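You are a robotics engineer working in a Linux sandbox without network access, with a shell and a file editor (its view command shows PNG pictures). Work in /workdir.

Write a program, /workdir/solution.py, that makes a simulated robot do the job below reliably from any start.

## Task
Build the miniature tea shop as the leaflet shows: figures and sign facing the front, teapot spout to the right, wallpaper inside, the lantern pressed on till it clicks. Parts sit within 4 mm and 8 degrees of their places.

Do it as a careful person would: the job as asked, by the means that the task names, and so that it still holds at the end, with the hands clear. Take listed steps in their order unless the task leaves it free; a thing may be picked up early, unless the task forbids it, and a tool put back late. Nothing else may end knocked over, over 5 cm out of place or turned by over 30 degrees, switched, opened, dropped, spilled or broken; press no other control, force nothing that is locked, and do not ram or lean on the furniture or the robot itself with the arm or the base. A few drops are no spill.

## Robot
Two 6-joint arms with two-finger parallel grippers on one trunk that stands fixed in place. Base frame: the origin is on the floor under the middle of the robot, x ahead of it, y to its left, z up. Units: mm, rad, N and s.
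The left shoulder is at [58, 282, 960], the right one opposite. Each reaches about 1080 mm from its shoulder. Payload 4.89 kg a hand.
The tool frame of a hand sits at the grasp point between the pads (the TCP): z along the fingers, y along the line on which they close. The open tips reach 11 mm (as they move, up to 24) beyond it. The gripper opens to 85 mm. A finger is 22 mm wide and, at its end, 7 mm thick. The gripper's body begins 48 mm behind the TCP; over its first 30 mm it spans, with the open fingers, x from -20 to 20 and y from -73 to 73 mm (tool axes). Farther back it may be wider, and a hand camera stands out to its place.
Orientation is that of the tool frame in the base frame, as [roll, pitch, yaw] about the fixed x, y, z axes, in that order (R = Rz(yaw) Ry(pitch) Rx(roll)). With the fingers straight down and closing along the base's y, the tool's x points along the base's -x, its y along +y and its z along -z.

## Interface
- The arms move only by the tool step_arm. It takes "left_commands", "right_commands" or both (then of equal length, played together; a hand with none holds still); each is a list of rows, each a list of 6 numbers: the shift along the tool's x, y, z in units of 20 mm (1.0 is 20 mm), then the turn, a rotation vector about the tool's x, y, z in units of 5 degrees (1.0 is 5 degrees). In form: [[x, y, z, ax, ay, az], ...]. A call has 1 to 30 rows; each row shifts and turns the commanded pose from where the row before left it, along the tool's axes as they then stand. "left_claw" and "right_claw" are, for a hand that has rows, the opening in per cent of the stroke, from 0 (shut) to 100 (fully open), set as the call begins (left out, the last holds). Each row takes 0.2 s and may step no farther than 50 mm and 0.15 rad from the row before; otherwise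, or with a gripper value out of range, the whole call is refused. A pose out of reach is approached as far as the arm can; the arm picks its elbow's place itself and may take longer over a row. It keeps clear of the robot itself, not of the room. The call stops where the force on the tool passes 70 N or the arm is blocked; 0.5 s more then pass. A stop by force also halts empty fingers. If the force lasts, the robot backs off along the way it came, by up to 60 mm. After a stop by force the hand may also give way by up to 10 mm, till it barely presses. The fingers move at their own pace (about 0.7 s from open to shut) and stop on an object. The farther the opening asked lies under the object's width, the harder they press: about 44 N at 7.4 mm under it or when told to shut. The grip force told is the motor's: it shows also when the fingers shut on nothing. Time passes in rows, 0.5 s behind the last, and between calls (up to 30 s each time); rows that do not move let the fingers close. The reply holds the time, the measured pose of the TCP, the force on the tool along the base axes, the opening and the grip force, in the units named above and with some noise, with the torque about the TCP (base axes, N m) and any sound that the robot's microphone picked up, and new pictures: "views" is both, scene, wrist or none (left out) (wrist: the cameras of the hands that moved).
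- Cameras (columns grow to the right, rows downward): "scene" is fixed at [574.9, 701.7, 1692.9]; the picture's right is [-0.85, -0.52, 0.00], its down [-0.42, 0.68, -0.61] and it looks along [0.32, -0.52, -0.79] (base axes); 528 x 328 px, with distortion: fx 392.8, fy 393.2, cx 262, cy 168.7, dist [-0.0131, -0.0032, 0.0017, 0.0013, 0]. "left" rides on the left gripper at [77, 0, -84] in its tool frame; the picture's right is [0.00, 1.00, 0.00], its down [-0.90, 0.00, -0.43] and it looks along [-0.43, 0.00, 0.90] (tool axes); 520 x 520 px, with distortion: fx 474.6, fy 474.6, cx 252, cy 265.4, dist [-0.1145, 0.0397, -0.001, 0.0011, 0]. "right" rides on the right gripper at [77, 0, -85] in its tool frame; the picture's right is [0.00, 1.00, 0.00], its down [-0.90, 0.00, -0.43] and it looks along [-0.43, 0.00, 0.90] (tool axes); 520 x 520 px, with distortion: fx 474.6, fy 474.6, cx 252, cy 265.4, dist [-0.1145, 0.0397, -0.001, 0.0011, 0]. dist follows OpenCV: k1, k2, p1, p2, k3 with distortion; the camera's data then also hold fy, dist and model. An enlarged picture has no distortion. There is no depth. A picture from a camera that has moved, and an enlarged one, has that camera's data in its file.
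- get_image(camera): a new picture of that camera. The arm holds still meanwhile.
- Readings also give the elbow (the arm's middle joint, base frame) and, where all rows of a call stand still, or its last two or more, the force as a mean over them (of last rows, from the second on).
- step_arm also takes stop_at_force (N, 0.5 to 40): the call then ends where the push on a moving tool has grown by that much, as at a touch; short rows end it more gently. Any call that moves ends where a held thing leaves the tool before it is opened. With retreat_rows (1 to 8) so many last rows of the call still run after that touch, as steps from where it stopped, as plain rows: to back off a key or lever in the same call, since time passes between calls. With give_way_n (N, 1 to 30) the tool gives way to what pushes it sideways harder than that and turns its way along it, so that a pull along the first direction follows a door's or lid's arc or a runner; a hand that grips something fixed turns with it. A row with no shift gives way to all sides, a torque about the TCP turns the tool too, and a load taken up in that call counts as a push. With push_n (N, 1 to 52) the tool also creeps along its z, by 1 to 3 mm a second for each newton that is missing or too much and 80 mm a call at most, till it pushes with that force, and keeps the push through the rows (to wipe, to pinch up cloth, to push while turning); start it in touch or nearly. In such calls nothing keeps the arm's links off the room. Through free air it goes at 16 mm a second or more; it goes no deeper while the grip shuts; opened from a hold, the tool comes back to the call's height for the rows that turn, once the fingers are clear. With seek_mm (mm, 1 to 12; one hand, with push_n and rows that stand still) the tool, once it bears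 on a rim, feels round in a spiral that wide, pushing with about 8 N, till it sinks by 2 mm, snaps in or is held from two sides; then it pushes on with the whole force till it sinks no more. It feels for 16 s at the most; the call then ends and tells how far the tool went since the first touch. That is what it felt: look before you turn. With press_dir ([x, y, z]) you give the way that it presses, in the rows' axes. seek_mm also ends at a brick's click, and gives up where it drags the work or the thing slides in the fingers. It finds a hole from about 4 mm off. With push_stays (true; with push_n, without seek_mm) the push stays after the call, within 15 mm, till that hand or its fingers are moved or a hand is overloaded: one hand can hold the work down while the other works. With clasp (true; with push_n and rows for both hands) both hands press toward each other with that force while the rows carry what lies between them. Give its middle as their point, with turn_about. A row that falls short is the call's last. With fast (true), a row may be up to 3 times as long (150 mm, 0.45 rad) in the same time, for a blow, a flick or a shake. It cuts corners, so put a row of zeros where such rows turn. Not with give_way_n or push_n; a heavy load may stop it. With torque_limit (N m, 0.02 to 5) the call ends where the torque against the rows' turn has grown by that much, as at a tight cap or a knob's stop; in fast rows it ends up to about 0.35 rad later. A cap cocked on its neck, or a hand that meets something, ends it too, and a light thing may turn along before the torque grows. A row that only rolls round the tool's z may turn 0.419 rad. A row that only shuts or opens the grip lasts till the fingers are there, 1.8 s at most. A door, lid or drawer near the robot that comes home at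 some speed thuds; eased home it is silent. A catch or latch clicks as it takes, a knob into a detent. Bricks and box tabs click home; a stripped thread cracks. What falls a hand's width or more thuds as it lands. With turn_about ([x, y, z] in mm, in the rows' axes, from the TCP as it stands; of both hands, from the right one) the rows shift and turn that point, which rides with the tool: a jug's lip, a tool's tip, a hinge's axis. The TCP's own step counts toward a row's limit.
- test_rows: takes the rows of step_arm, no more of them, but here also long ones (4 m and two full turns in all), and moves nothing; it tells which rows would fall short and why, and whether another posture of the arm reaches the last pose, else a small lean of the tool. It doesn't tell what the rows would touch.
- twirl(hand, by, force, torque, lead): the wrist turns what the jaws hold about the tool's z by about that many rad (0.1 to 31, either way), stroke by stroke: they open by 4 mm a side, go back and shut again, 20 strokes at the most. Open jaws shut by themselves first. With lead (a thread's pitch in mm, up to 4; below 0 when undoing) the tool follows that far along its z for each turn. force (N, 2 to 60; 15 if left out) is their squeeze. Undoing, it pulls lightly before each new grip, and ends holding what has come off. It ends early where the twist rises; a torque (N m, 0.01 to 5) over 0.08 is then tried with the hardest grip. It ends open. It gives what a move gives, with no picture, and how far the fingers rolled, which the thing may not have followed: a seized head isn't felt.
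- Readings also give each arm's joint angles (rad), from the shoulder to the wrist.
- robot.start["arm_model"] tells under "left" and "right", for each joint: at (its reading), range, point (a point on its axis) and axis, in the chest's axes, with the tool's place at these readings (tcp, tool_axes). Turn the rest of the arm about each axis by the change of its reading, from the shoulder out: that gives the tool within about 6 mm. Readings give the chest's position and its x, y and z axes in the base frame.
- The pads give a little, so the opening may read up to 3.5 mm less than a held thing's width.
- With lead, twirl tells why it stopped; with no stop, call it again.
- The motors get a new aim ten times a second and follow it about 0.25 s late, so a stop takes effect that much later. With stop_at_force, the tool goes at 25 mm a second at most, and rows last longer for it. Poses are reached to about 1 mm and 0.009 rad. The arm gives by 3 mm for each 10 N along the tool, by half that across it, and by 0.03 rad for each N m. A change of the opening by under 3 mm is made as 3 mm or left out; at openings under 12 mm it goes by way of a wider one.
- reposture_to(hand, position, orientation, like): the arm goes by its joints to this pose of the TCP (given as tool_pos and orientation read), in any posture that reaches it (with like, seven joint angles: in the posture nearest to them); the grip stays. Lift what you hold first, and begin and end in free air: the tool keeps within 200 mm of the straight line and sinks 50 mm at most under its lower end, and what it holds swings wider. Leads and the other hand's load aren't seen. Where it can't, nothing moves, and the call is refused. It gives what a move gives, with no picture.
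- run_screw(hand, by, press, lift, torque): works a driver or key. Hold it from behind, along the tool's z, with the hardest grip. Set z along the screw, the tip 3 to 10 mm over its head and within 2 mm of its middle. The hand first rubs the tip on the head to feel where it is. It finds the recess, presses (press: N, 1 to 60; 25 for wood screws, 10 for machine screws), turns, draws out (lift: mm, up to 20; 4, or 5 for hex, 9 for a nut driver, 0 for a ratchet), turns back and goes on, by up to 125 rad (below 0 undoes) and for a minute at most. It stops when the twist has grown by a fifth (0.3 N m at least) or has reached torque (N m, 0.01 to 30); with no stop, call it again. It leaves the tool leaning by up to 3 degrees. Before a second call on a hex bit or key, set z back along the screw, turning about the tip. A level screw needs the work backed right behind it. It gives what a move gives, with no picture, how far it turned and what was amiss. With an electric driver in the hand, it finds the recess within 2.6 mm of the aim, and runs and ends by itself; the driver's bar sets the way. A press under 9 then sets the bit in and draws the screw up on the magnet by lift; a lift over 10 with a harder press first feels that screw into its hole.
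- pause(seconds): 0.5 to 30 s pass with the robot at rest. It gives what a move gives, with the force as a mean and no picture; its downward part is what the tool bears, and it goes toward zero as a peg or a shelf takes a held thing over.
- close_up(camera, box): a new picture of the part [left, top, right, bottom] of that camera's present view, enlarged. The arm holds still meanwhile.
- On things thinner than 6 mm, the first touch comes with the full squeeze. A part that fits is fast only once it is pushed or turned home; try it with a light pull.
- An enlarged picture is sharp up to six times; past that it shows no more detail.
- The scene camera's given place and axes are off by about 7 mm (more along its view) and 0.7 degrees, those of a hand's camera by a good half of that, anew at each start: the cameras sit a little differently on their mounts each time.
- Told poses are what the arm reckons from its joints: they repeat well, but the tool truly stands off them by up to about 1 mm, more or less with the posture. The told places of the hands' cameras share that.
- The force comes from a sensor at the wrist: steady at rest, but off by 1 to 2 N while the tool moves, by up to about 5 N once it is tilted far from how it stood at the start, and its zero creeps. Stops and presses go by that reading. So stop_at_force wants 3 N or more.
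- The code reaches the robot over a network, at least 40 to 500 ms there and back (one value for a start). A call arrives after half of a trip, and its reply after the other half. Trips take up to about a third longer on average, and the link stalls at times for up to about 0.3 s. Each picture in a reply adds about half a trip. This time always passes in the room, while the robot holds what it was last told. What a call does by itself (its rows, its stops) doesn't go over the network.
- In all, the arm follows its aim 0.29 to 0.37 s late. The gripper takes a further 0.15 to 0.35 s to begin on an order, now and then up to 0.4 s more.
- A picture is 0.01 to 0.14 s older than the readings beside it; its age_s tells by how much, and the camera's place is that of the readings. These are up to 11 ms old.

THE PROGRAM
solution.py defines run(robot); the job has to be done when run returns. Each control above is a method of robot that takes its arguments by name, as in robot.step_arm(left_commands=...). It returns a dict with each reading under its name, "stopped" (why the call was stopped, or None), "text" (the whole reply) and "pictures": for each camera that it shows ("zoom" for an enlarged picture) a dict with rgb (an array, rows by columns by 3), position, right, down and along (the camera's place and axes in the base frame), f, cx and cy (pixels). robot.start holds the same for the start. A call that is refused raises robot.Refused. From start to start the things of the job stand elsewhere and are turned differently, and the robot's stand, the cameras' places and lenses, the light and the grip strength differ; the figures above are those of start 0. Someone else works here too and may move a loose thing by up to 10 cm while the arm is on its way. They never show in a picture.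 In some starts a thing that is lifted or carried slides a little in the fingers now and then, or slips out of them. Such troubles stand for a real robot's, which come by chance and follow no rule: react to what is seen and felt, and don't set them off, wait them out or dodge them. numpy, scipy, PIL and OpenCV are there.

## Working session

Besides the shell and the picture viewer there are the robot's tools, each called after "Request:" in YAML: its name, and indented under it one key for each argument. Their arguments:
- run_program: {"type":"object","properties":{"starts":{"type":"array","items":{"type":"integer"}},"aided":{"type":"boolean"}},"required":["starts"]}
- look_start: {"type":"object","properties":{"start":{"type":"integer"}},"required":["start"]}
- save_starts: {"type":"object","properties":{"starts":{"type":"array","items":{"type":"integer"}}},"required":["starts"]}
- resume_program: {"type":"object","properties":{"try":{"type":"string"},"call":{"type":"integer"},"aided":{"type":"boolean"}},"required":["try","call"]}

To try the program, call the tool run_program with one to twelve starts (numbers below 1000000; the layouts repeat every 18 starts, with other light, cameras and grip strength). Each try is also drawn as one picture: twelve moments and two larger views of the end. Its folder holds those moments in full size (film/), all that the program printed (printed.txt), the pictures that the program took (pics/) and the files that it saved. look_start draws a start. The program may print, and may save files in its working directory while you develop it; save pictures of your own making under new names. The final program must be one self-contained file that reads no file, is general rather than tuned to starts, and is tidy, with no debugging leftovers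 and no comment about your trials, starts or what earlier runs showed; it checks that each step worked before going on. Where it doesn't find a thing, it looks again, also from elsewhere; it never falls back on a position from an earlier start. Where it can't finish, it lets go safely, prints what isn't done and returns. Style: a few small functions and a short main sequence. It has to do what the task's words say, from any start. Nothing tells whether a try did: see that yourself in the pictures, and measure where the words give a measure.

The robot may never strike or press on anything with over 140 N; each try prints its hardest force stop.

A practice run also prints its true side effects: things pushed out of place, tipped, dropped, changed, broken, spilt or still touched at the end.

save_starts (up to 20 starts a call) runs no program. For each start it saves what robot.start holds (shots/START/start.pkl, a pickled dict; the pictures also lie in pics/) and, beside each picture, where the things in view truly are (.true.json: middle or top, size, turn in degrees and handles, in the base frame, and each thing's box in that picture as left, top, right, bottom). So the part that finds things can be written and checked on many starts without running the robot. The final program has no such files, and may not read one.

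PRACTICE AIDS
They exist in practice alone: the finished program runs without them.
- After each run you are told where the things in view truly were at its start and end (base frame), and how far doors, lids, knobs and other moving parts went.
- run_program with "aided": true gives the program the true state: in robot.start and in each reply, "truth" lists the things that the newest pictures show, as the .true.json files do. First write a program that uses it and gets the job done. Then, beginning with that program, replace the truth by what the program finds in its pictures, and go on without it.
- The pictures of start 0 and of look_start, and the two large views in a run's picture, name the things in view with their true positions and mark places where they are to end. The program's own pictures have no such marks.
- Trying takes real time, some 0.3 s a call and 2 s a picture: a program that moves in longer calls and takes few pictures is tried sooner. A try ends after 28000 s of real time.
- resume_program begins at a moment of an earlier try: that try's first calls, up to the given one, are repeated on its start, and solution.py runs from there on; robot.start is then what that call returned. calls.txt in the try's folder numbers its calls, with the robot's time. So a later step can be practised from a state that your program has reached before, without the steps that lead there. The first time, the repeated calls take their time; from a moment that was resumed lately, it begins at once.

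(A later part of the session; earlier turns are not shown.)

Request:
run_program:
  starts: [204,205,206,207,208,209,210,211,212,213,214,215]
  aided: true

```text
start 204: the program ran to its end; ended at 3170 s after 1145 calls; force stops 0; side effects: none; picture: runs/036_start204/film.png
truly, at the start (base frame, mm): miniature shop floor middle [856.0, 49.0, 755.0], turned -156.0 degrees; miniature dresser middle [802.0, -354.0, 776.0], turned -93.0 degrees; miniature counter middle [1017.0, -221.0, 760.0], turned 109.0 degrees; miniature tea urn middle [846.0, -133.0, 767.0], turned -97.0 degrees; miniature teapot middle [932.0, -228.0, 753.0], turned -74.0 degrees; miniature cake middle [720.0, -439.0, 749.0], turned -146.0 degrees; miniature table middle [936.0, -319.0, 758.0], turned -78.0 degrees; miniature stool middle [835.0, -212.0, 753.0], turned 156.0 degrees; miniature stool middle [881.0, -350.0, 753.0], turned 174.0 degrees; miniature plant pot middle [655.0, -49.0, 760.0], turned -94.0 degrees; miniature bush middle [663.0, -363.0, 762.0], turned -85.0 degrees; miniature lamp post middle [1025.0, -319.0, 777.0], turned -37.0 degrees; small cat figure middle [661.0, -139.0, 769.0], turned -89.0 degrees; small frog figure middle [678.0, -258.0, 768.0], turned -75.0 degrees; small rabbit figure middle [776.0, -228.0, 775.0], turned -72.0 degrees; long miniature wall middle [1048.0, 400.0, 813.0], turned -70.0 degrees
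truly, at the end (base frame, mm): miniature shop floor middle [797.0, 64.0, 755.0], turned -170.0 degrees; miniature dresser middle [883.0, 25.0, 798.0], turned -169.0 degrees; miniature counter middle [798.0, 59.0, 782.0], turned -170.0 degrees; miniature tea urn middle [728.0, -4.0, 789.0], turned 124.0 degrees; miniature teapot middle [835.0, 66.0, 806.0], turned -169.0 degrees; miniature cake middle [760.0, 52.0, 802.0], turned -9.0 degrees; miniature table middle [846.0, 135.0, 780.0], turned 52.0 degrees; miniature stool middle [892.0, 143.0, 775.0], turned -34.0 degrees; miniature plant pot middle [734.0, 117.0, 782.0], turned 97.0 degrees; miniature bush middle [734.0, 117.0, 815.0], turned 106.0 degrees; miniature lamp post middle [659.0, -176.0, 777.0], turned 1.0 degrees; small cat figure middle [807.0, 13.0, 791.0], turned -169.0 degrees; small frog figure middle [892.0, 143.0, 808.0], turned -171.0 degrees; small rabbit figure middle [801.0, 127.0, 815.0], turned -170.0 degrees; long miniature wall middle [1048.0, 400.0, 813.0], turned -70.0 degrees; short miniature wall middle [968.0, 446.0, 818.0], turned -70.0 degrees
Mishap: the fingers did not close on the cake.
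Mishap: the left hand was stopped on its way (stopped in row 15 (left hand): the held thing left the tool; the commanded pose is now the measured one).
Mishap: out of place: lantern, lamp post.
Mishap: the fingers did not close on the lantern.
Mishap: the right hand was stopped on its way (stopped in row 8 (right hand): the force on the tool changed by as much as was asked; the commanded pose now lies on the row's line, as far along as the tool got).
Mishap: the right hand was stopped on its way (stopped in row 8 (right hand): the force on the tool changed by as much as was asked; the commanded pose now lies on the row's line, as far along as the tool got).
Mishap: the right hand was stopped on its way (stopped in row 8 (right hand): the force on the tool changed by as much as was asked; the commanded pose now lies on the row's line, as far along as the tool got).
Mishap: the right hand was stopped on its way (stopped in row 8 (right hand): the force on the tool changed by as much as was asked; the commanded pose now lies on the row's line, as far along as the tool got).
Mishap: the right hand was stopped on its way (stopped in row 8 (right hand): the force on the tool changed by as much as was asked; the commanded pose now lies on the row's line, as far along as the tool got).
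Stopped: the right hand was stopped on its way (stopped in row 8 (right hand): the force on the tool changed by as much as was asked; the commanded pose now lies on the row's line, as far along as the tool got). Not fitted: lamp post, lantern, awning, long wall, short wall, short wall, sign.

start 205: the program ran to its end; ended at 2716 s after 1058 calls; force stops 0; side effects: none; picture: runs/036_start205/film.png
truly, at the start (base frame, mm): miniature shop floor middle [907.0, 91.0, 755.0], turned -88.0 degrees; miniature dresser middle [820.0, -223.0, 776.0], turned -95.0 degrees; miniature counter middle [992.0, -269.0, 760.0], turned 63.0 degrees; miniature tea urn middle [705.0, 128.0, 767.0], turned -78.0 degrees; miniature teapot middle [882.0, -231.0, 753.0], turned -90.0 degrees; miniature cake middle [957.0, -136.0, 749.0], turned 139.0 degrees; miniature table middle [872.0, -99.0, 758.0], turned 30.0 degrees; miniature stool middle [661.0, -388.0, 753.0], turned 83.0 degrees; miniature stool middle [785.0, -308.0, 753.0], turned -58.0 degrees; miniature plant pot middle [699.0, -23.0, 760.0], turned -131.0 degrees; miniature bush middle [758.0, 21.0, 762.0], turned 13.0 degrees; miniature lamp post middle [810.0, -410.0, 777.0], turned -147.0 degrees; small cat figure middle [668.0, -150.0, 769.0], turned -70.0 degrees; small frog figure middle [797.0, -131.0, 768.0], turned -75.0 degrees; small rabbit figure middle [663.0, -312.0, 775.0], turned -11.0 degrees; long miniature wall middle [935.0, 400.0, 813.0], turned -90.0 degrees
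truly, at the end (base frame, mm): miniature shop floor middle [737.0, 74.0, 755.0], turned -90.0 degrees; miniature dresser middle [791.0, 153.0, 798.0], turned -90.0 degrees; miniature counter middle [743.0, 74.0, 782.0], turned 91.0 degrees; miniature tea urn middle [792.0, -6.0, 789.0], turned -167.0 degrees; miniature teapot middle [742.0, 112.0, 806.0], turned -89.0 degrees; miniature cake middle [743.0, 36.0, 802.0], turned -163.0 degrees; miniature table middle [676.0, 135.0, 780.0], turned -60.0 degrees; miniature stool middle [677.0, 90.0, 775.0], turned -7.0 degrees; miniature stool middle [676.0, 182.0, 775.0], turned -149.0 degrees; miniature plant pot middle [673.0, 22.0, 782.0], turned 139.0 degrees; miniature bush middle [673.0, 22.0, 815.0], turned -76.0 degrees; miniature lamp post middle [673.0, -38.0, 799.0], turned 122.0 degrees; small cat figure middle [789.0, 74.0, 791.0], turned -89.0 degrees; small frog figure middle [675.0, 181.0, 808.0], turned -92.0 degrees; small rabbit figure middle [677.0, 90.0, 815.0], turned -90.0 degrees; long miniature wall middle [819.0, 74.0, 811.0], turned -90.0 degrees
Mishap: the left hand was stopped on its way (stopped in row 30 (left hand): the held thing left the tool; the commanded pose is now the measured one).
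Mishap: out of place: teapot.
Mishap: the awning slipped out of the fingers.

start 206: the program ran to its end; ended at 2023 s after 835 calls; force stops 0; side effects: none; picture: runs/036_start206/film.png
truly, at the start (base frame, mm): miniature shop floor middle [883.0, 47.0, 755.0], turned -88.0 degrees; miniature dresser middle [891.0, -352.0, 776.0], turned -160.0 degrees; miniature counter middle [849.0, -467.0, 760.0], turned -56.0 degrees; miniature tea urn middle [857.0, -161.0, 767.0], turned -23.0 degrees; miniature teapot middle [888.0, -232.0, 753.0], turned -80.0 degrees; miniature cake middle [1023.0, -88.0, 749.0], turned 79.0 degrees; miniature table middle [984.0, -161.0, 758.0], turned 86.0 degrees; miniature stool middle [718.0, -222.0, 753.0], turned -167.0 degrees; miniature stool middle [774.0, -268.0, 753.0], turned -16.0 degrees; miniature plant pot middle [794.0, -183.0, 760.0], turned -9.0 degrees; miniature bush middle [1011.0, -248.0, 762.0], turned 141.0 degrees; miniature lamp post middle [734.0, -27.0, 777.0], turned -98.0 degrees; small cat figure middle [668.0, -104.0, 769.0], turned -76.0 degrees; small frog figure middle [658.0, -189.0, 768.0], turned -116.0 degrees; small rabbit figure middle [756.0, -388.0, 775.0], turned -67.0 degrees; long miniature wall middle [995.0, 374.0, 813.0], turned -95.0 degrees
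truly, at the end (base frame, mm): miniature shop floor middle [743.0, 77.0, 755.0], turned -88.0 degrees; miniature counter middle [749.0, 77.0, 782.0], turned -87.0 degrees; miniature tea urn middle [800.0, -2.0, 789.0], turned -111.0 degrees; miniature teapot middle [747.0, 115.0, 806.0], turned -89.0 degrees; miniature cake middle [751.0, 39.0, 802.0], turned 142.0 degrees; miniature table middle [681.0, 137.0, 780.0], turned -172.0 degrees; miniature stool middle [682.0, 90.0, 775.0], turned 89.0 degrees; miniature stool middle [680.0, 183.0, 775.0], turned -104.0 degrees; miniature plant pot middle [681.0, 22.0, 782.0], turned -98.0 degrees; miniature bush middle [681.0, 22.0, 815.0], turned -147.0 degrees; miniature lamp post middle [683.0, -37.0, 799.0], turned 173.0 degrees; small cat figure middle [796.0, 78.0, 791.0], turned -88.0 degrees; small frog figure middle [680.0, 183.0, 808.0], turned -89.0 degrees; small rabbit figure middle [683.0, 91.0, 815.0], turned -89.0 degrees; long miniature wall middle [825.0, 79.0, 811.0], turned -88.0 degrees; short miniature wall middle [781.0, 204.0, 816.0], turned 2.0 degrees
Mishap: the right hand was stopped on its way (stopped in row 6 (right hand): the held thing left the tool; the commanded pose is now the measured one).

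start 207: the program ran to its end; ended at 1957 s after 852 calls; force stops 0; side effects: none; picture: runs/036_start207/film.png
truly, at the start (base frame, mm): miniature shop floor middle [889.0, -6.0, 755.0], turned -91.0 degrees; miniature dresser middle [830.0, -489.0, 776.0], turned 76.0 degrees; miniature counter middle [739.0, -524.0, 760.0], turned -79.0 degrees; miniature tea urn middle [674.0, -129.0, 767.0], turned 170.0 degrees; miniature teapot middle [877.0, -269.0, 753.0], turned -81.0 degrees; miniature cake middle [980.0, -302.0, 749.0], turned -17.0 degrees; miniature table middle [733.0, 26.0, 758.0], turned 125.0 degrees; miniature stool middle [904.0, -213.0, 753.0], turned 67.0 degrees; miniature stool middle [743.0, -411.0, 753.0], turned -160.0 degrees; miniature plant pot middle [755.0, -209.0, 760.0], turned -87.0 degrees; miniature bush middle [666.0, -38.0, 762.0], turned -20.0 degrees; miniature lamp post middle [892.0, -344.0, 777.0], turned -158.0 degrees; small cat figure middle [801.0, -305.0, 769.0], turned -79.0 degrees; small frog figure middle [680.0, -306.0, 768.0], turned -79.0 degrees; small rabbit figure middle [665.0, -374.0, 775.0], turned -80.0 degrees; long miniature wall middle [1003.0, 312.0, 813.0], turned -91.0 degrees
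truly, at the end (base frame, mm): miniature shop floor middle [751.0, -7.0, 755.0], turned -91.0 degrees; miniature counter middle [757.0, -7.0, 782.0], turned 89.0 degrees; miniature teapot middle [758.0, 31.0, 806.0], turned -91.0 degrees; miniature cake middle [757.0, -45.0, 802.0], turned 102.0 degrees; miniature table middle [692.0, 56.0, 780.0], turned 35.0 degrees; miniature stool middle [692.0, 10.0, 775.0], turned -24.0 degrees; miniature stool middle [693.0, 102.0, 775.0], turned 109.0 degrees; miniature plant pot middle [686.0, -58.0, 782.0], turned -178.0 degrees; miniature bush middle [686.0, -57.0, 815.0], turned -110.0 degrees; miniature lamp post middle [686.0, -118.0, 799.0], turned 111.0 degrees; small frog figure middle [693.0, 102.0, 808.0], turned -92.0 degrees; small rabbit figure middle [692.0, 10.0, 815.0], turned -92.0 degrees; long miniature wall middle [833.0, -8.0, 811.0], turned -91.0 degrees; short miniature wall middle [795.0, 119.0, 816.0], turned -1.0 degrees; short miniature wall middle [791.0, -133.0, 816.0], turned 179.0 degrees; striped awning middle [793.0, -8.0, 879.0], turned -91.0 degrees
Mishap: the cat is not where it was.

start 208: the program ran to its end; ended at 2396 s after 946 calls; force stops 0; side effects: none; picture: runs/036_start208/film.png
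truly, at the start (base frame, mm): miniature shop floor middle [794.0, 64.0, 755.0], turned -177.0 degrees; miniature dresser middle [761.0, -87.0, 776.0], turned 177.0 degrees; miniature counter middle [895.0, -119.0, 760.0], turned -179.0 degrees; miniature tea urn middle [805.0, -194.0, 767.0], turned 122.0 degrees; miniature teapot middle [875.0, -261.0, 753.0], turned -85.0 degrees; miniature cake middle [805.0, -432.0, 749.0], turned -82.0 degrees; miniature table middle [989.0, -278.0, 758.0], turned 21.0 degrees; miniature stool middle [983.0, -358.0, 753.0], turned 173.0 degrees; miniature stool middle [673.0, -395.0, 753.0], turned 132.0 degrees; miniature plant pot middle [689.0, -95.0, 760.0], turned -121.0 degrees; miniature bush middle [952.0, -195.0, 762.0], turned -113.0 degrees; miniature lamp post middle [819.0, -313.0, 777.0], turned 89.0 degrees; small cat figure middle [682.0, -157.0, 769.0], turned -91.0 degrees; small frog figure middle [708.0, -222.0, 768.0], turned -70.0 degrees; small rabbit figure middle [663.0, -339.0, 775.0], turned -102.0 degrees; long miniature wall middle [1024.0, 376.0, 813.0], turned -86.0 degrees
truly, at the end (base frame, mm): miniature shop floor middle [794.0, 64.0, 755.0], turned -177.0 degrees; miniature dresser middle [875.0, 13.0, 798.0], turned -178.0 degrees; miniature counter middle [795.0, 58.0, 782.0], turned -177.0 degrees; miniature tea urn middle [717.0, 5.0, 789.0], turned -55.0 degrees; miniature teapot middle [833.0, 59.0, 806.0], turned -178.0 degrees; miniature cake middle [757.0, 56.0, 802.0], turned 101.0 degrees; miniature table middle [853.0, 127.0, 780.0], turned 103.0 degrees; miniature stool middle [807.0, 125.0, 775.0], turned -144.0 degrees; miniature stool middle [899.0, 129.0, 775.0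], turned 145.0 degrees; miniature plant pot middle [740.0, 125.0, 782.0], turned 61.0 degrees; miniature bush middle [739.0, 125.0, 815.0], turned -74.0 degrees; miniature lamp post middle [680.0, 122.0, 799.0], turned -105.0 degrees; small cat figure middle [797.0, 12.0, 791.0], turned -176.0 degrees; small frog figure middle [899.0, 130.0, 808.0], turned -179.0 degrees; small rabbit figure middle [807.0, 125.0, 815.0], turned -178.0 degrees; long miniature wall middle [799.0, -18.0, 811.0], turned -177.0 degrees
Mishap: the teapot does not sit right.
Mishap: the awning is not where it should be.
Mishap: the left hand was stopped on its way (stopped in row 9 (left hand): the held thing left the tool; the commanded pose is now the measured one).

start 209: the program ran to its end; ended at 1750 s after 696 calls; force stops 0; side effects: none; picture: runs/036_start209/film.png
truly, at the start (base frame, mm): miniature shop floor middle [915.0, 126.0, 755.0], turned -91.0 degrees; miniature dresser middle [886.0, -257.0, 776.0], turned 19.0 degrees; miniature counter middle [996.0, -96.0, 760.0], turned 162.0 degrees; miniature tea urn middle [811.0, -228.0, 767.0], turned -90.0 degrees; miniature teapot middle [887.0, -76.0, 753.0], turned 112.0 degrees; miniature cake middle [975.0, -174.0, 749.0], turned -150.0 degrees; miniature table middle [908.0, -170.0, 758.0], turned 6.0 degrees; miniature stool middle [738.0, -257.0, 753.0], turned -95.0 degrees; miniature stool middle [749.0, 60.0, 753.0], turned -87.0 degrees; miniature plant pot middle [663.0, -20.0, 760.0], turned -71.0 degrees; miniature bush middle [1054.0, -208.0, 762.0], turned -67.0 degrees; miniature lamp post middle [815.0, -127.0, 777.0], turned 133.0 degrees; small cat figure middle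 [670.0, 84.0, 769.0], turned 127.0 degrees; small frog figure middle [655.0, -150.0, 768.0], turned -89.0 degrees; small rabbit figure middle [737.0, -109.0, 775.0], turned -107.0 degrees; long miniature wall middle [902.0, 485.0, 813.0], turned -107.0 degrees
truly, at the end (base frame, mm): miniature shop floor middle [794.0, 111.0, 755.0], turned -77.0 degrees; miniature dresser middle [830.0, 199.0, 798.0], turned -77.0 degrees; miniature counter middle [800.0, 112.0, 782.0], turned -77.0 degrees; miniature tea urn middle [865.0, 45.0, 789.0], turned 93.0 degrees; miniature teapot middle [791.0, 149.0, 806.0], turned -77.0 degrees; miniature cake middle [808.0, 75.0, 802.0], turned -71.0 degrees; miniature table middle [722.0, 158.0, 780.0], turned -72.0 degrees; miniature stool middle [712.0, 202.0, 775.0], turned -172.0 degrees; miniature stool middle [733.0, 113.0, 775.0], turned -164.0 degrees; miniature plant pot middle [743.0, 46.0, 782.0], turned -148.0 degrees; miniature bush middle [744.0, 46.0, 815.0], turned 16.0 degrees; miniature lamp post middle [757.0, -13.0, 799.0], turned 56.0 degrees; small cat figure middle [845.0, 122.0, 791.0], turned -77.0 degrees; small frog figure middle [712.0, 203.0, 808.0], turned -79.0 degrees; small rabbit figure middle [732.0, 113.0, 815.0], turned -78.0 degrees; long miniature wall middle [874.0, 129.0, 811.0], turned -77.0 degrees

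start 210: the program ran to its end; ended at 2125 s after 739 calls; force stops 0; side effects: none; picture: runs/036_start210/film.png
truly, at the start (base frame, mm): miniature shop floor middle [903.0, 55.0, 755.0], turned -175.0 degrees; miniature dresser middle [738.0, -434.0, 776.0], turned 26.0 degrees; miniature counter middle [973.0, -154.0, 760.0], turned -99.0 degrees; miniature tea urn middle [647.0, 38.0, 767.0], turned -13.0 degrees; miniature teapot middle [959.0, -251.0, 753.0], turned 140.0 degrees; miniature cake middle [893.0, -293.0, 749.0], turned -73.0 degrees; miniature table middle [807.0, -187.0, 758.0], turned 28.0 degrees; miniature stool middle [701.0, 39.0, 753.0], turned 74.0 degrees; miniature plant pot middle [818.0, -88.0, 760.0], turned -93.0 degrees; miniature bush middle [911.0, -106.0, 762.0], turned -111.0 degrees; miniature lamp post middle [797.0, -355.0, 777.0], turned -83.0 degrees; small cat figure middle [669.0, -144.0, 769.0], turned -89.0 degrees; small frog figure middle [681.0, -200.0, 768.0], turned -90.0 degrees; small rabbit figure middle [650.0, -291.0, 775.0], turned -79.0 degrees; long miniature wall middle [948.0, 400.0, 813.0], turned -99.0 degrees; short miniature wall middle [901.0, 479.0, 818.0], turned -99.0 degrees
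truly, at the end (base frame, mm): miniature shop floor middle [799.0, 71.0, 755.0], turned -160.0 degrees; miniature dresser middle [890.0, 45.0, 798.0], turned -160.0 degrees; miniature counter middle [801.0, 65.0, 782.0], turned -160.0 degrees; miniature tea urn middle [742.0, -8.0, 789.0], turned -175.0 degrees; miniature teapot middle [836.0, 77.0, 806.0], turned -160.0 degrees; miniature cake middle [765.0, 52.0, 802.0], turned 152.0 degrees; miniature table middle [837.0, 148.0, 780.0], turned -108.0 degrees; miniature stool middle [793.0, 132.0, 775.0], turned -86.0 degrees; miniature stool middle [881.0, 163.0, 775.0], turned -65.0 degrees; miniature plant pot middle [728.0, 113.0, 782.0], turned 137.0 degrees; miniature bush middle [728.0, 113.0, 815.0], turned -33.0 degrees; miniature lamp post middle [672.0, 93.0, 799.0], turned 147.0 degrees; small cat figure middle [816.0, 21.0, 791.0], turned -161.0 degrees; small frog figure middle [881.0, 163.0, 808.0], turned -163.0 degrees; small rabbit figure middle [793.0, 131.0, 815.0], turned -161.0 degrees; long miniature wall middle [826.0, -7.0, 811.0], turned -160.0 degrees

start 211: the program ran to its end; ended at 1693 s after 679 calls; force stops 0; side effects: none; picture: runs/036_start211/film.png
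truly, at the start (base frame, mm): miniature shop floor middle [857.0, 111.0, 755.0], turned -85.0 degrees; miniature dresser middle [980.0, -302.0, 776.0], turned 123.0 degrees; miniature counter middle [937.0, -82.0, 760.0], turned -176.0 degrees; miniature tea urn middle [805.0, -209.0, 767.0], turned -108.0 degrees; miniature teapot middle [864.0, -141.0, 753.0], turned -94.0 degrees; miniature cake middle [842.0, -433.0, 749.0], turned 69.0 degrees; miniature table middle [1005.0, -162.0, 758.0], turned -85.0 degrees; miniature stool middle [670.0, 49.0, 753.0], turned 25.0 degrees; miniature stool middle [870.0, -350.0, 753.0], turned 172.0 degrees; miniature plant pot middle [730.0, -103.0, 760.0], turned -115.0 degrees; miniature bush middle [715.0, -327.0, 762.0], turned -65.0 degrees; miniature lamp post middle [933.0, -219.0, 777.0], turned 1.0 degrees; small cat figure middle [720.0, -172.0, 769.0], turned -73.0 degrees; small frog figure middle [670.0, -113.0, 768.0], turned -171.0 degrees; small rabbit figure middle [685.0, -254.0, 775.0], turned -170.0 degrees; long miniature wall middle [909.0, 456.0, 813.0], turned -74.0 degrees
truly, at the end (base frame, mm): miniature shop floor middle [788.0, 83.0, 755.0], turned -86.0 degrees; miniature counter middle [793.0, 84.0, 782.0], turned -86.0 degrees; miniature teapot middle [791.0, 122.0, 806.0], turned -86.0 degrees; miniature cake middle [797.0, 45.0, 802.0], turned -16.0 degrees; miniature table middle [723.0, 140.0, 780.0], turned -15.0 degrees; miniature stool middle [727.0, 95.0, 775.0], turned -61.0 degrees; miniature stool middle [719.0, 187.0, 775.0], turned 87.0 degrees; miniature plant pot middle [727.0, 26.0, 782.0], turned 159.0 degrees; miniature bush middle [728.0, 27.0, 815.0], turned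 -151.0 degrees; miniature lamp post middle [732.0, -33.0, 799.0], turned 155.0 degrees; small frog figure middle [719.0, 186.0, 808.0], turned -86.0 degrees; small rabbit figure middle [727.0, 94.0, 815.0], turned -86.0 degrees; long miniature wall middle [869.0, 89.0, 811.0], turned -86.0 degrees; short miniature wall middle [819.0, 212.0, 816.0], turned 5.0 degrees; short miniature wall middle [839.0, -39.0, 816.0], turned -176.0 degrees; striped awning middle [829.0, 87.0, 879.0], turned -86.0 degrees

start 212: the program ran to its end; ended at 2141 s after 801 calls; force stops 0; side effects: none; picture: runs/036_start212/film.png
truly, at the start (base frame, mm): miniature shop floor middle [818.0, 94.0, 755.0], turned 96.0 degrees; miniature dresser middle [933.0, -306.0, 776.0], turned 46.0 degrees; miniature counter middle [992.0, -185.0, 760.0], turned -167.0 degrees; miniature tea urn middle [965.0, -90.0, 767.0], turned 106.0 degrees; miniature teapot middle [835.0, -213.0, 753.0], turned -113.0 degrees; miniature cake middle [833.0, -377.0, 749.0], turned 146.0 degrees; miniature table middle [1010.0, -310.0, 758.0], turned -117.0 degrees; miniature stool middle [649.0, 76.0, 753.0], turned -119.0 degrees; miniature stool middle [941.0, -367.0, 753.0], turned -3.0 degrees; miniature plant pot middle [805.0, -114.0, 760.0], turned -99.0 degrees; miniature bush middle [730.0, -311.0, 762.0], turned -152.0 degrees; miniature lamp post middle [762.0, -384.0, 777.0], turned -10.0 degrees; small cat figure middle [669.0, -85.0, 769.0], turned -73.0 degrees; small frog figure middle [687.0, -192.0, 768.0], turned -71.0 degrees; small rabbit figure middle [761.0, -184.0, 775.0], turned -117.0 degrees; long miniature wall middle [994.0, 439.0, 813.0],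 turned -83.0 degrees
truly, at the end (base frame, mm): miniature shop floor middle [789.0, 64.0, 755.0], turned 95.0 degrees; miniature dresser middle [742.0, -19.0, 798.0], turned 96.0 degrees; miniature counter middle [782.0, 63.0, 782.0], turned -84.0 degrees; miniature tea urn middle [727.0, 138.0, 789.0], turned 22.0 degrees; miniature teapot middle [787.0, 25.0, 806.0], turned 95.0 degrees; miniature cake middle [779.0, 102.0, 802.0], turned -79.0 degrees; miniature table middle [854.0, 8.0, 780.0], turned -161.0 degrees; miniature plant pot middle [847.0, 122.0, 782.0], turned -94.0 degrees; miniature bush middle [847.0, 121.0, 815.0], turned 73.0 degrees; miniature lamp post middle [841.0, 182.0, 799.0], turned -145.0 degrees; small cat figure middle [737.0, 59.0, 791.0], turned 96.0 degrees; small frog figure middle [858.0, -37.0, 808.0], turned 95.0 degrees; small rabbit figure middle [850.0, 54.0, 815.0], turned 95.0 degrees; long miniature wall middle [707.0, 56.0, 811.0], turned 95.0 degrees; short miniature wall middle [759.0, -66.0, 816.0], turned -175.0 degrees; short miniature wall middle [735.0, 186.0, 816.0], turned 6.0 degrees
Mishap: the fingers did not close on the table.

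start 213: the program ran to its end; ended at 1974 s after 724 calls; force stops 0; side effects: none; picture: runs/036_start213/film.png
truly, at the start (base frame, mm): miniature shop floor middle [876.0, 155.0, 755.0], turned -89.0 degrees; miniature dresser middle [1000.0, -32.0, 776.0], turned -148.0 degrees; miniature counter middle [983.0, -134.0, 760.0], turned 1.0 degrees; miniature tea urn middle [1067.0, 250.0, 767.0], turned 123.0 degrees; miniature teapot middle [837.0, -153.0, 753.0], turned -102.0 degrees; miniature cake middle [983.0, -226.0, 749.0], turned -135.0 degrees; miniature table middle [805.0, -282.0, 758.0], turned -125.0 degrees; miniature stool middle [1038.0, -242.0, 753.0], turned -55.0 degrees; miniature stool middle [672.0, 100.0, 753.0], turned 92.0 degrees; miniature plant pot middle [848.0, -68.0, 760.0], turned -83.0 degrees; miniature bush middle [775.0, -91.0, 762.0], turned 67.0 degrees; miniature lamp post middle [874.0, -283.0, 777.0], turned 4.0 degrees; small cat figure middle [697.0, 17.0, 769.0], turned -91.0 degrees; small frog figure middle [664.0, -45.0, 768.0], turned -65.0 degrees; small rabbit figure middle [674.0, -233.0, 775.0], turned -86.0 degrees; long miniature wall middle [933.0, 522.0, 813.0], turned -78.0 degrees
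truly, at the end (base frame, mm): miniature shop floor middle [826.0, 112.0, 755.0], turned -89.0 degrees; miniature dresser middle [879.0, 192.0, 798.0], turned -89.0 degrees; miniature counter middle [832.0, 113.0, 782.0], turned 91.0 degrees; miniature tea urn middle [882.0, 33.0, 789.0], turned 8.0 degrees; miniature teapot middle [831.0, 150.0, 806.0], turned -88.0 degrees; miniature cake middle [832.0, 74.0, 802.0], turned -165.0 degrees; miniature table middle [764.0, 173.0, 780.0], turned 51.0 degrees; miniature stool middle [764.0, 219.0, 775.0], turned 17.0 degrees; miniature stool middle [765.0, 127.0, 775.0], turned 3.0 degrees; miniature plant pot middle [763.0, 58.0, 782.0], turned -172.0 degrees; miniature bush middle [762.0, 59.0, 815.0], turned -21.0 degrees; miniature lamp post middle [764.0, -1.0, 799.0], turned -84.0 degrees; small cat figure middle [878.0, 113.0, 791.0], turned -88.0 degrees; small frog figure middle [764.0, 219.0, 808.0], turned -90.0 degrees; small rabbit figure middle [765.0, 127.0, 815.0], turned -91.0 degrees; long miniature wall middle [908.0, 114.0, 811.0], turned -89.0 degrees
Mishap: the awning is not where it was.

start 214: the program ran to its end; ended at 1922 s after 726 calls; force stops 0; side effects: none; picture: runs/036_start214/film.png
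truly, at the start (base frame, mm): miniature shop floor middle [858.0, 55.0, 755.0], turned -29.0 degrees; miniature dresser middle [765.0, -415.0, 776.0], turned -15.0 degrees; miniature counter middle [983.0, -269.0, 760.0], turned -89.0 degrees; miniature tea urn middle [633.0, -47.0, 767.0], turned -43.0 degrees; miniature teapot middle [912.0, -226.0, 753.0], turned 64.0 degrees; miniature cake middle [981.0, -387.0, 749.0], turned 69.0 degrees; miniature table middle [995.0, -143.0, 758.0], turned 18.0 degrees; miniature stool middle [896.0, -403.0, 753.0], turned -135.0 degrees; miniature stool middle [786.0, -328.0, 753.0], turned -78.0 degrees; miniature plant pot middle [841.0, -154.0, 760.0], turned -116.0 degrees; miniature bush middle [867.0, -486.0, 762.0], turned 17.0 degrees; miniature lamp post middle [845.0, -315.0, 777.0], turned 59.0 degrees; small cat figure middle [744.0, -223.0, 769.0], turned -62.0 degrees; small frog figure middle [681.0, -141.0, 768.0], turned 111.0 degrees; small rabbit figure middle [688.0, -292.0, 775.0], turned -79.0 degrees; long miniature wall middle [959.0, 371.0, 813.0], turned -87.0 degrees
truly, at the end (base frame, mm): miniature shop floor middle [770.0, 100.0, 755.0], turned -1.0 degrees; miniature dresser middle [693.0, 156.0, 798.0], turned -1.0 degrees; miniature counter middle [769.0, 106.0, 782.0], turned -1.0 degrees; miniature tea urn middle [850.0, 153.0, 789.0], turned -44.0 degrees; miniature teapot middle [732.0, 106.0, 806.0], turned -1.0 degrees; miniature cake middle [807.0, 104.0, 802.0], turned 103.0 degrees; miniature table middle [706.0, 41.0, 780.0], turned 172.0 degrees; miniature stool middle [661.0, 41.0, 775.0], turned -137.0 degrees; miniature stool middle [752.0, 40.0, 775.0], turned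 -79.0 degrees; miniature plant pot middle [821.0, 35.0, 782.0], turned -116.0 degrees; miniature bush middle [821.0, 34.0, 815.0], turned 16.0 degrees; miniature lamp post middle [880.0, 34.0, 799.0], turned -82.0 degrees; small cat figure middle [770.0, 152.0, 791.0], turned -1.0 degrees; small frog figure middle [660.0, 41.0, 808.0], turned -3.0 degrees; small rabbit figure middle [753.0, 40.0, 815.0], turned -1.0 degrees; long miniature wall middle [771.0, 182.0, 811.0], turned -1.0 degrees

start 215: the program ran to its end; ended at 2058 s after 784 calls; force stops 0; side effects: none; picture: runs/036_start215/film.png
truly, at the start (base frame, mm): miniature shop floor middle [827.0, 21.0, 755.0], turned -12.0 degrees; miniature dresser middle [910.0, -367.0, 776.0], turned 105.0 degrees; miniature counter middle [950.0, -209.0, 760.0], turned -85.0 degrees; miniature tea urn middle [633.0, -65.0, 767.0], turned -125.0 degrees; miniature teapot middle [754.0, -167.0, 753.0], turned -103.0 degrees; miniature cake middle [1033.0, -251.0, 749.0], turned -153.0 degrees; miniature table middle [1037.0, -94.0, 758.0], turned 117.0 degrees; miniature stool middle [646.0, -369.0, 753.0], turned 169.0 degrees; miniature stool middle [798.0, -306.0, 753.0], turned -78.0 degrees; miniature plant pot middle [833.0, -176.0, 760.0], turned -108.0 degrees; miniature bush middle [630.0, 64.0, 762.0], turned 107.0 degrees; miniature lamp post middle [701.0, -449.0, 777.0], turned -35.0 degrees; small cat figure middle [794.0, -253.0, 769.0], turned -69.0 degrees; small frog figure middle [695.0, -214.0, 768.0], turned -77.0 degrees; small rabbit figure middle [656.0, -294.0, 775.0], turned 172.0 degrees; long miniature wall middle [980.0, 357.0, 813.0], turned -112.0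 degrees
truly, at the end (base frame, mm): miniature shop floor middle [759.0, 64.0, 755.0], turned 2.0 degrees; miniature dresser middle [679.0, 117.0, 798.0], turned 2.0 degrees; miniature counter middle [759.0, 70.0, 782.0], turned 2.0 degrees; miniature tea urn middle [837.0, 121.0, 789.0], turned -123.0 degrees; miniature teapot middle [721.0, 68.0, 806.0], turned 2.0 degrees; miniature cake middle [796.0, 71.0, 802.0], turned 132.0 degrees; miniature table middle [699.0, 2.0, 780.0], turned -11.0 degrees; miniature stool middle [653.0, 1.0, 775.0], turned 171.0 degrees; miniature plant pot middle [813.0, 2.0, 782.0], turned -106.0 degrees; miniature bush middle [813.0, 2.0, 815.0], turned 108.0 degrees; miniature lamp post middle [873.0, 4.0, 799.0], turned 131.0 degrees; small cat figure middle [757.0, 116.0, 791.0], turned 2.0 degrees; small frog figure middle [653.0, 1.0, 808.0], turned 0.0 degrees; small rabbit figure middle [745.0, 5.0, 815.0], turned 1.0 degrees; long miniature wall middle [757.0, 146.0, 811.0], turned 2.0 degrees; short miniature wall middle [632.0, 102.0, 816.0], turned 92.0 degrees
Mishap: the fingers did not close on the cake.
```

```bash
cd /workdir/dev
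python sum.py 036_start204 | grep -v "take_stock" | cut -c1-170 | head -44
```

```text
== 036_start204
cake: [250|641] !! TROUBLE the fingers did not close on the cake
cake: [277|724] fallen? cake m0.47 n338 [ 782.5 -414.1 751.8] up [ 0.1 -0.2 10 ] lean 1 true [ 0.5 0.2 -2.7 0 0 ] 4 4s
cake: [286|755] fallen? cake m0.40 n901 [ 782.4 -414.4 751.7] up [ 0.2 -0.1 10 ] lean 1 true [ 0.5 0.3 -2.5 -0 0 ] 8 8s
cake: [286|755] hunted cake(782.7,-414.2,740,54) None
teapot: [341|896] inspect floor [-0.6 0.2 0.1 0 -0.1 -0 ] 0.95 SLID [-1 0.2 1.6 0.4 2.4 0.2] [0.78] true [-0.6 0.2 -0.9 0.2 1 ]
stool: [372|973] inspect floor [-0.6 0.1 0.1 0 -0 -0.1] 0.97 SLID [-0.2 -1.2 0 -3.1 1.1 -0 ] [0.63] true [-0.9 -0.2 0.2 -0 0 ]
rabbit: [480|1220] inspect floor [-0.2 -0 0.1 0 -0 -0.1] 0.83 SLID [ 0.2 0.5 -2.8 -0.7 0.2 -4 ] [0.77] true [ 0.8 -0.9 -0.4 -0.9 0 ]
press_lantern lantern: [593|1459] {'push_n': 15} heard: snap
slide rack: [638|1586] stopped in row 15 (left hand): the held thing left the tool; cp is now the measu
slide rack: [642|1592] !! TROUBLE the left hand was stopped on its way (stopped in row 15 (left hand): the held thing left the tool; the commanded pose is now the measure
slide rack: [645|1604] MOVED lamp post(675,106.8,762,-4.5) [ -7 -58.8 -23.5 0 91 ]
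slide rack: [666|1667] fallen? awning m0.39 n2307 [710.5 165.7 756.8] up [-0 -4.8 8.7] lean 29 true None 4 9s
slide rack: [675|1702] fallen? awning m0.40 n4858 [710.6 165.7 756.9] up [-0 -4.8 8.7] lean 29 true None 8 19s
slide rack: [675|1702] hunted awning(711,163.3,752.4,10.8) None fallen
slide rack: [675|1702] rescue right w52 c2.9 y11t-0r-29>y0t0r0 (710,250,740,0) up [0 0 1]
slide floor: [740|1900] fallen? lamp post m0.41 n316 [667.3 48.1 775.8] up [ 2.9 9.6 -0 ] lean 90 true [ 4.7 -1.7 0.1 0 91 ] 4 7s
slide floor: [749|1934] fallen? lamp post m0.38 n757 [667.4 48 775.7] up [ 5.2 -8.5 -0.1] lean 91 true [ 4.6 -1.6 -0 0 91 ] 8 15s
slide floor: [749|1934] hunted lamp post(657,84,776.1,-163.5) None fallen
slide floor: [752|1957] MOVED lamp post(657,84,776.1,-163.5) [ 4.6 -1.6 -0 0 91 ]
slide floor: [758|1972] fallen? lantern m0.41 n139 [678.8 7.9 773.2] up [ 4.9 -5.8 -6.5] lean 131 true None 4 7s
slide floor: [767|2004] fallen? lantern m0.41 n482 [679 8 774.3] up [ 0.8 10 -0.1] lean 91 true None 8 13s
slide floor: [767|2004] hunted lantern(675.3,21.5,774.5,15.2) None fallen
slide floor: [767|2004] rescue right w11 c3.8 y105t31r2>y-60t-60r-0 (660,-150,740,0) up [0 0 1]
slide floor: [789|2068] rescue right w28 c0.7 y-75t-1r5>y-90t-0r0 (760,-161,754,0) up [0 1 0]
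slide floor: [791|2083] MOVED lamp post(660.4,-150.1,740,0) [-16.4 43.1 -23.5 -0 90 ]
slide floor: [791|2083] refit lantern(675.3,21.5,774.5,15.2) m0.00 d[-0 0 0] FAILED
slide floor: [797|2093] !! TROUBLE the fingers did not close on the lantern
slide floor: [814|2142] refit lamp post(660.4,-150.1,740,0) m0.00 d[0 0 0] FAILED
slide floor: [823|2172] fallen? lantern m0.44 n205 [632.5 -66.7 753.3] up [-5.3 -8.5 -0.2] lean 91 true None 4 5s
slide floor: [833|2207] fallen? lantern m0.39 n517 [632.7 -66.6 753.1] up [-5.7 -8.2 -0.1] lean 91 true None 8 9s
slide floor: [833|2207] hunted lantern(636.5,-80.1,753.3,15.5) None fallen
slide floor: [833|2207] fallen? lamp post m0.34 n49 [ 655.3 -116.8 777 ] up [-6.3 1 7.7] lean 40 true [ -7.8 14.3 -19.4 -0 90 ] 6 6s
slide floor: [842|2249] fallen? lamp post m0.40 n302 [ 643.4 -106.8 754.1] up [ 1.6 9.9 -0 ] lean 90 true [-3.4 1.3 -0.2 -0 90 ] 4 5s
slide floor: [851|2281] fallen? lamp post m0.40 n748 [ 643.5 -107 754 ] up [1.4 9.9 0.2] lean 89 true [-3.4 1.5 0.5 0 90 ] 8 9s
slide floor: [851|2281] hunted lamp post(653.4,-143.1,753.4,-164.6) None fallen
slide floor: [851|2281] rescue right w11 c3.7 y-76t29r2>y80t-60r0 (660,-175,740,0) up [0 0 1]
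slide floor: [854|2304] MOVED lamp post(653.4,-143.1,753.4,-164.6) [-3.4 1.5 0.5 0 90 ]
slide floor: [872|2337] rescue NONE
slide floor: [872|2337] rescue shove right (622.7,-31.9,770.7,106) y-74t0r-0 [ 8.3 -28.8]
slide floor: [885|2386] fallen? lantern m0.45 n376 [ 660 -174.1 819.7] up [-0 -0.1 10 ] lean 0 true None 4 5s
slide floor: [894|2418] fallen? lantern m0.43 n892 [ 660 -174.2 819.6] up [ 0 -0 10] lean 0 true None 8 11s
slide floor: [894|2418] hunted lantern(659.9,-174.2,805.6,-98.5) None fallen
slide floor: [894|2418] rescue right w28 c0.6 y-8t-0r-0>y90t0r0 (735,-250,740,0) up [0 0 1]
```

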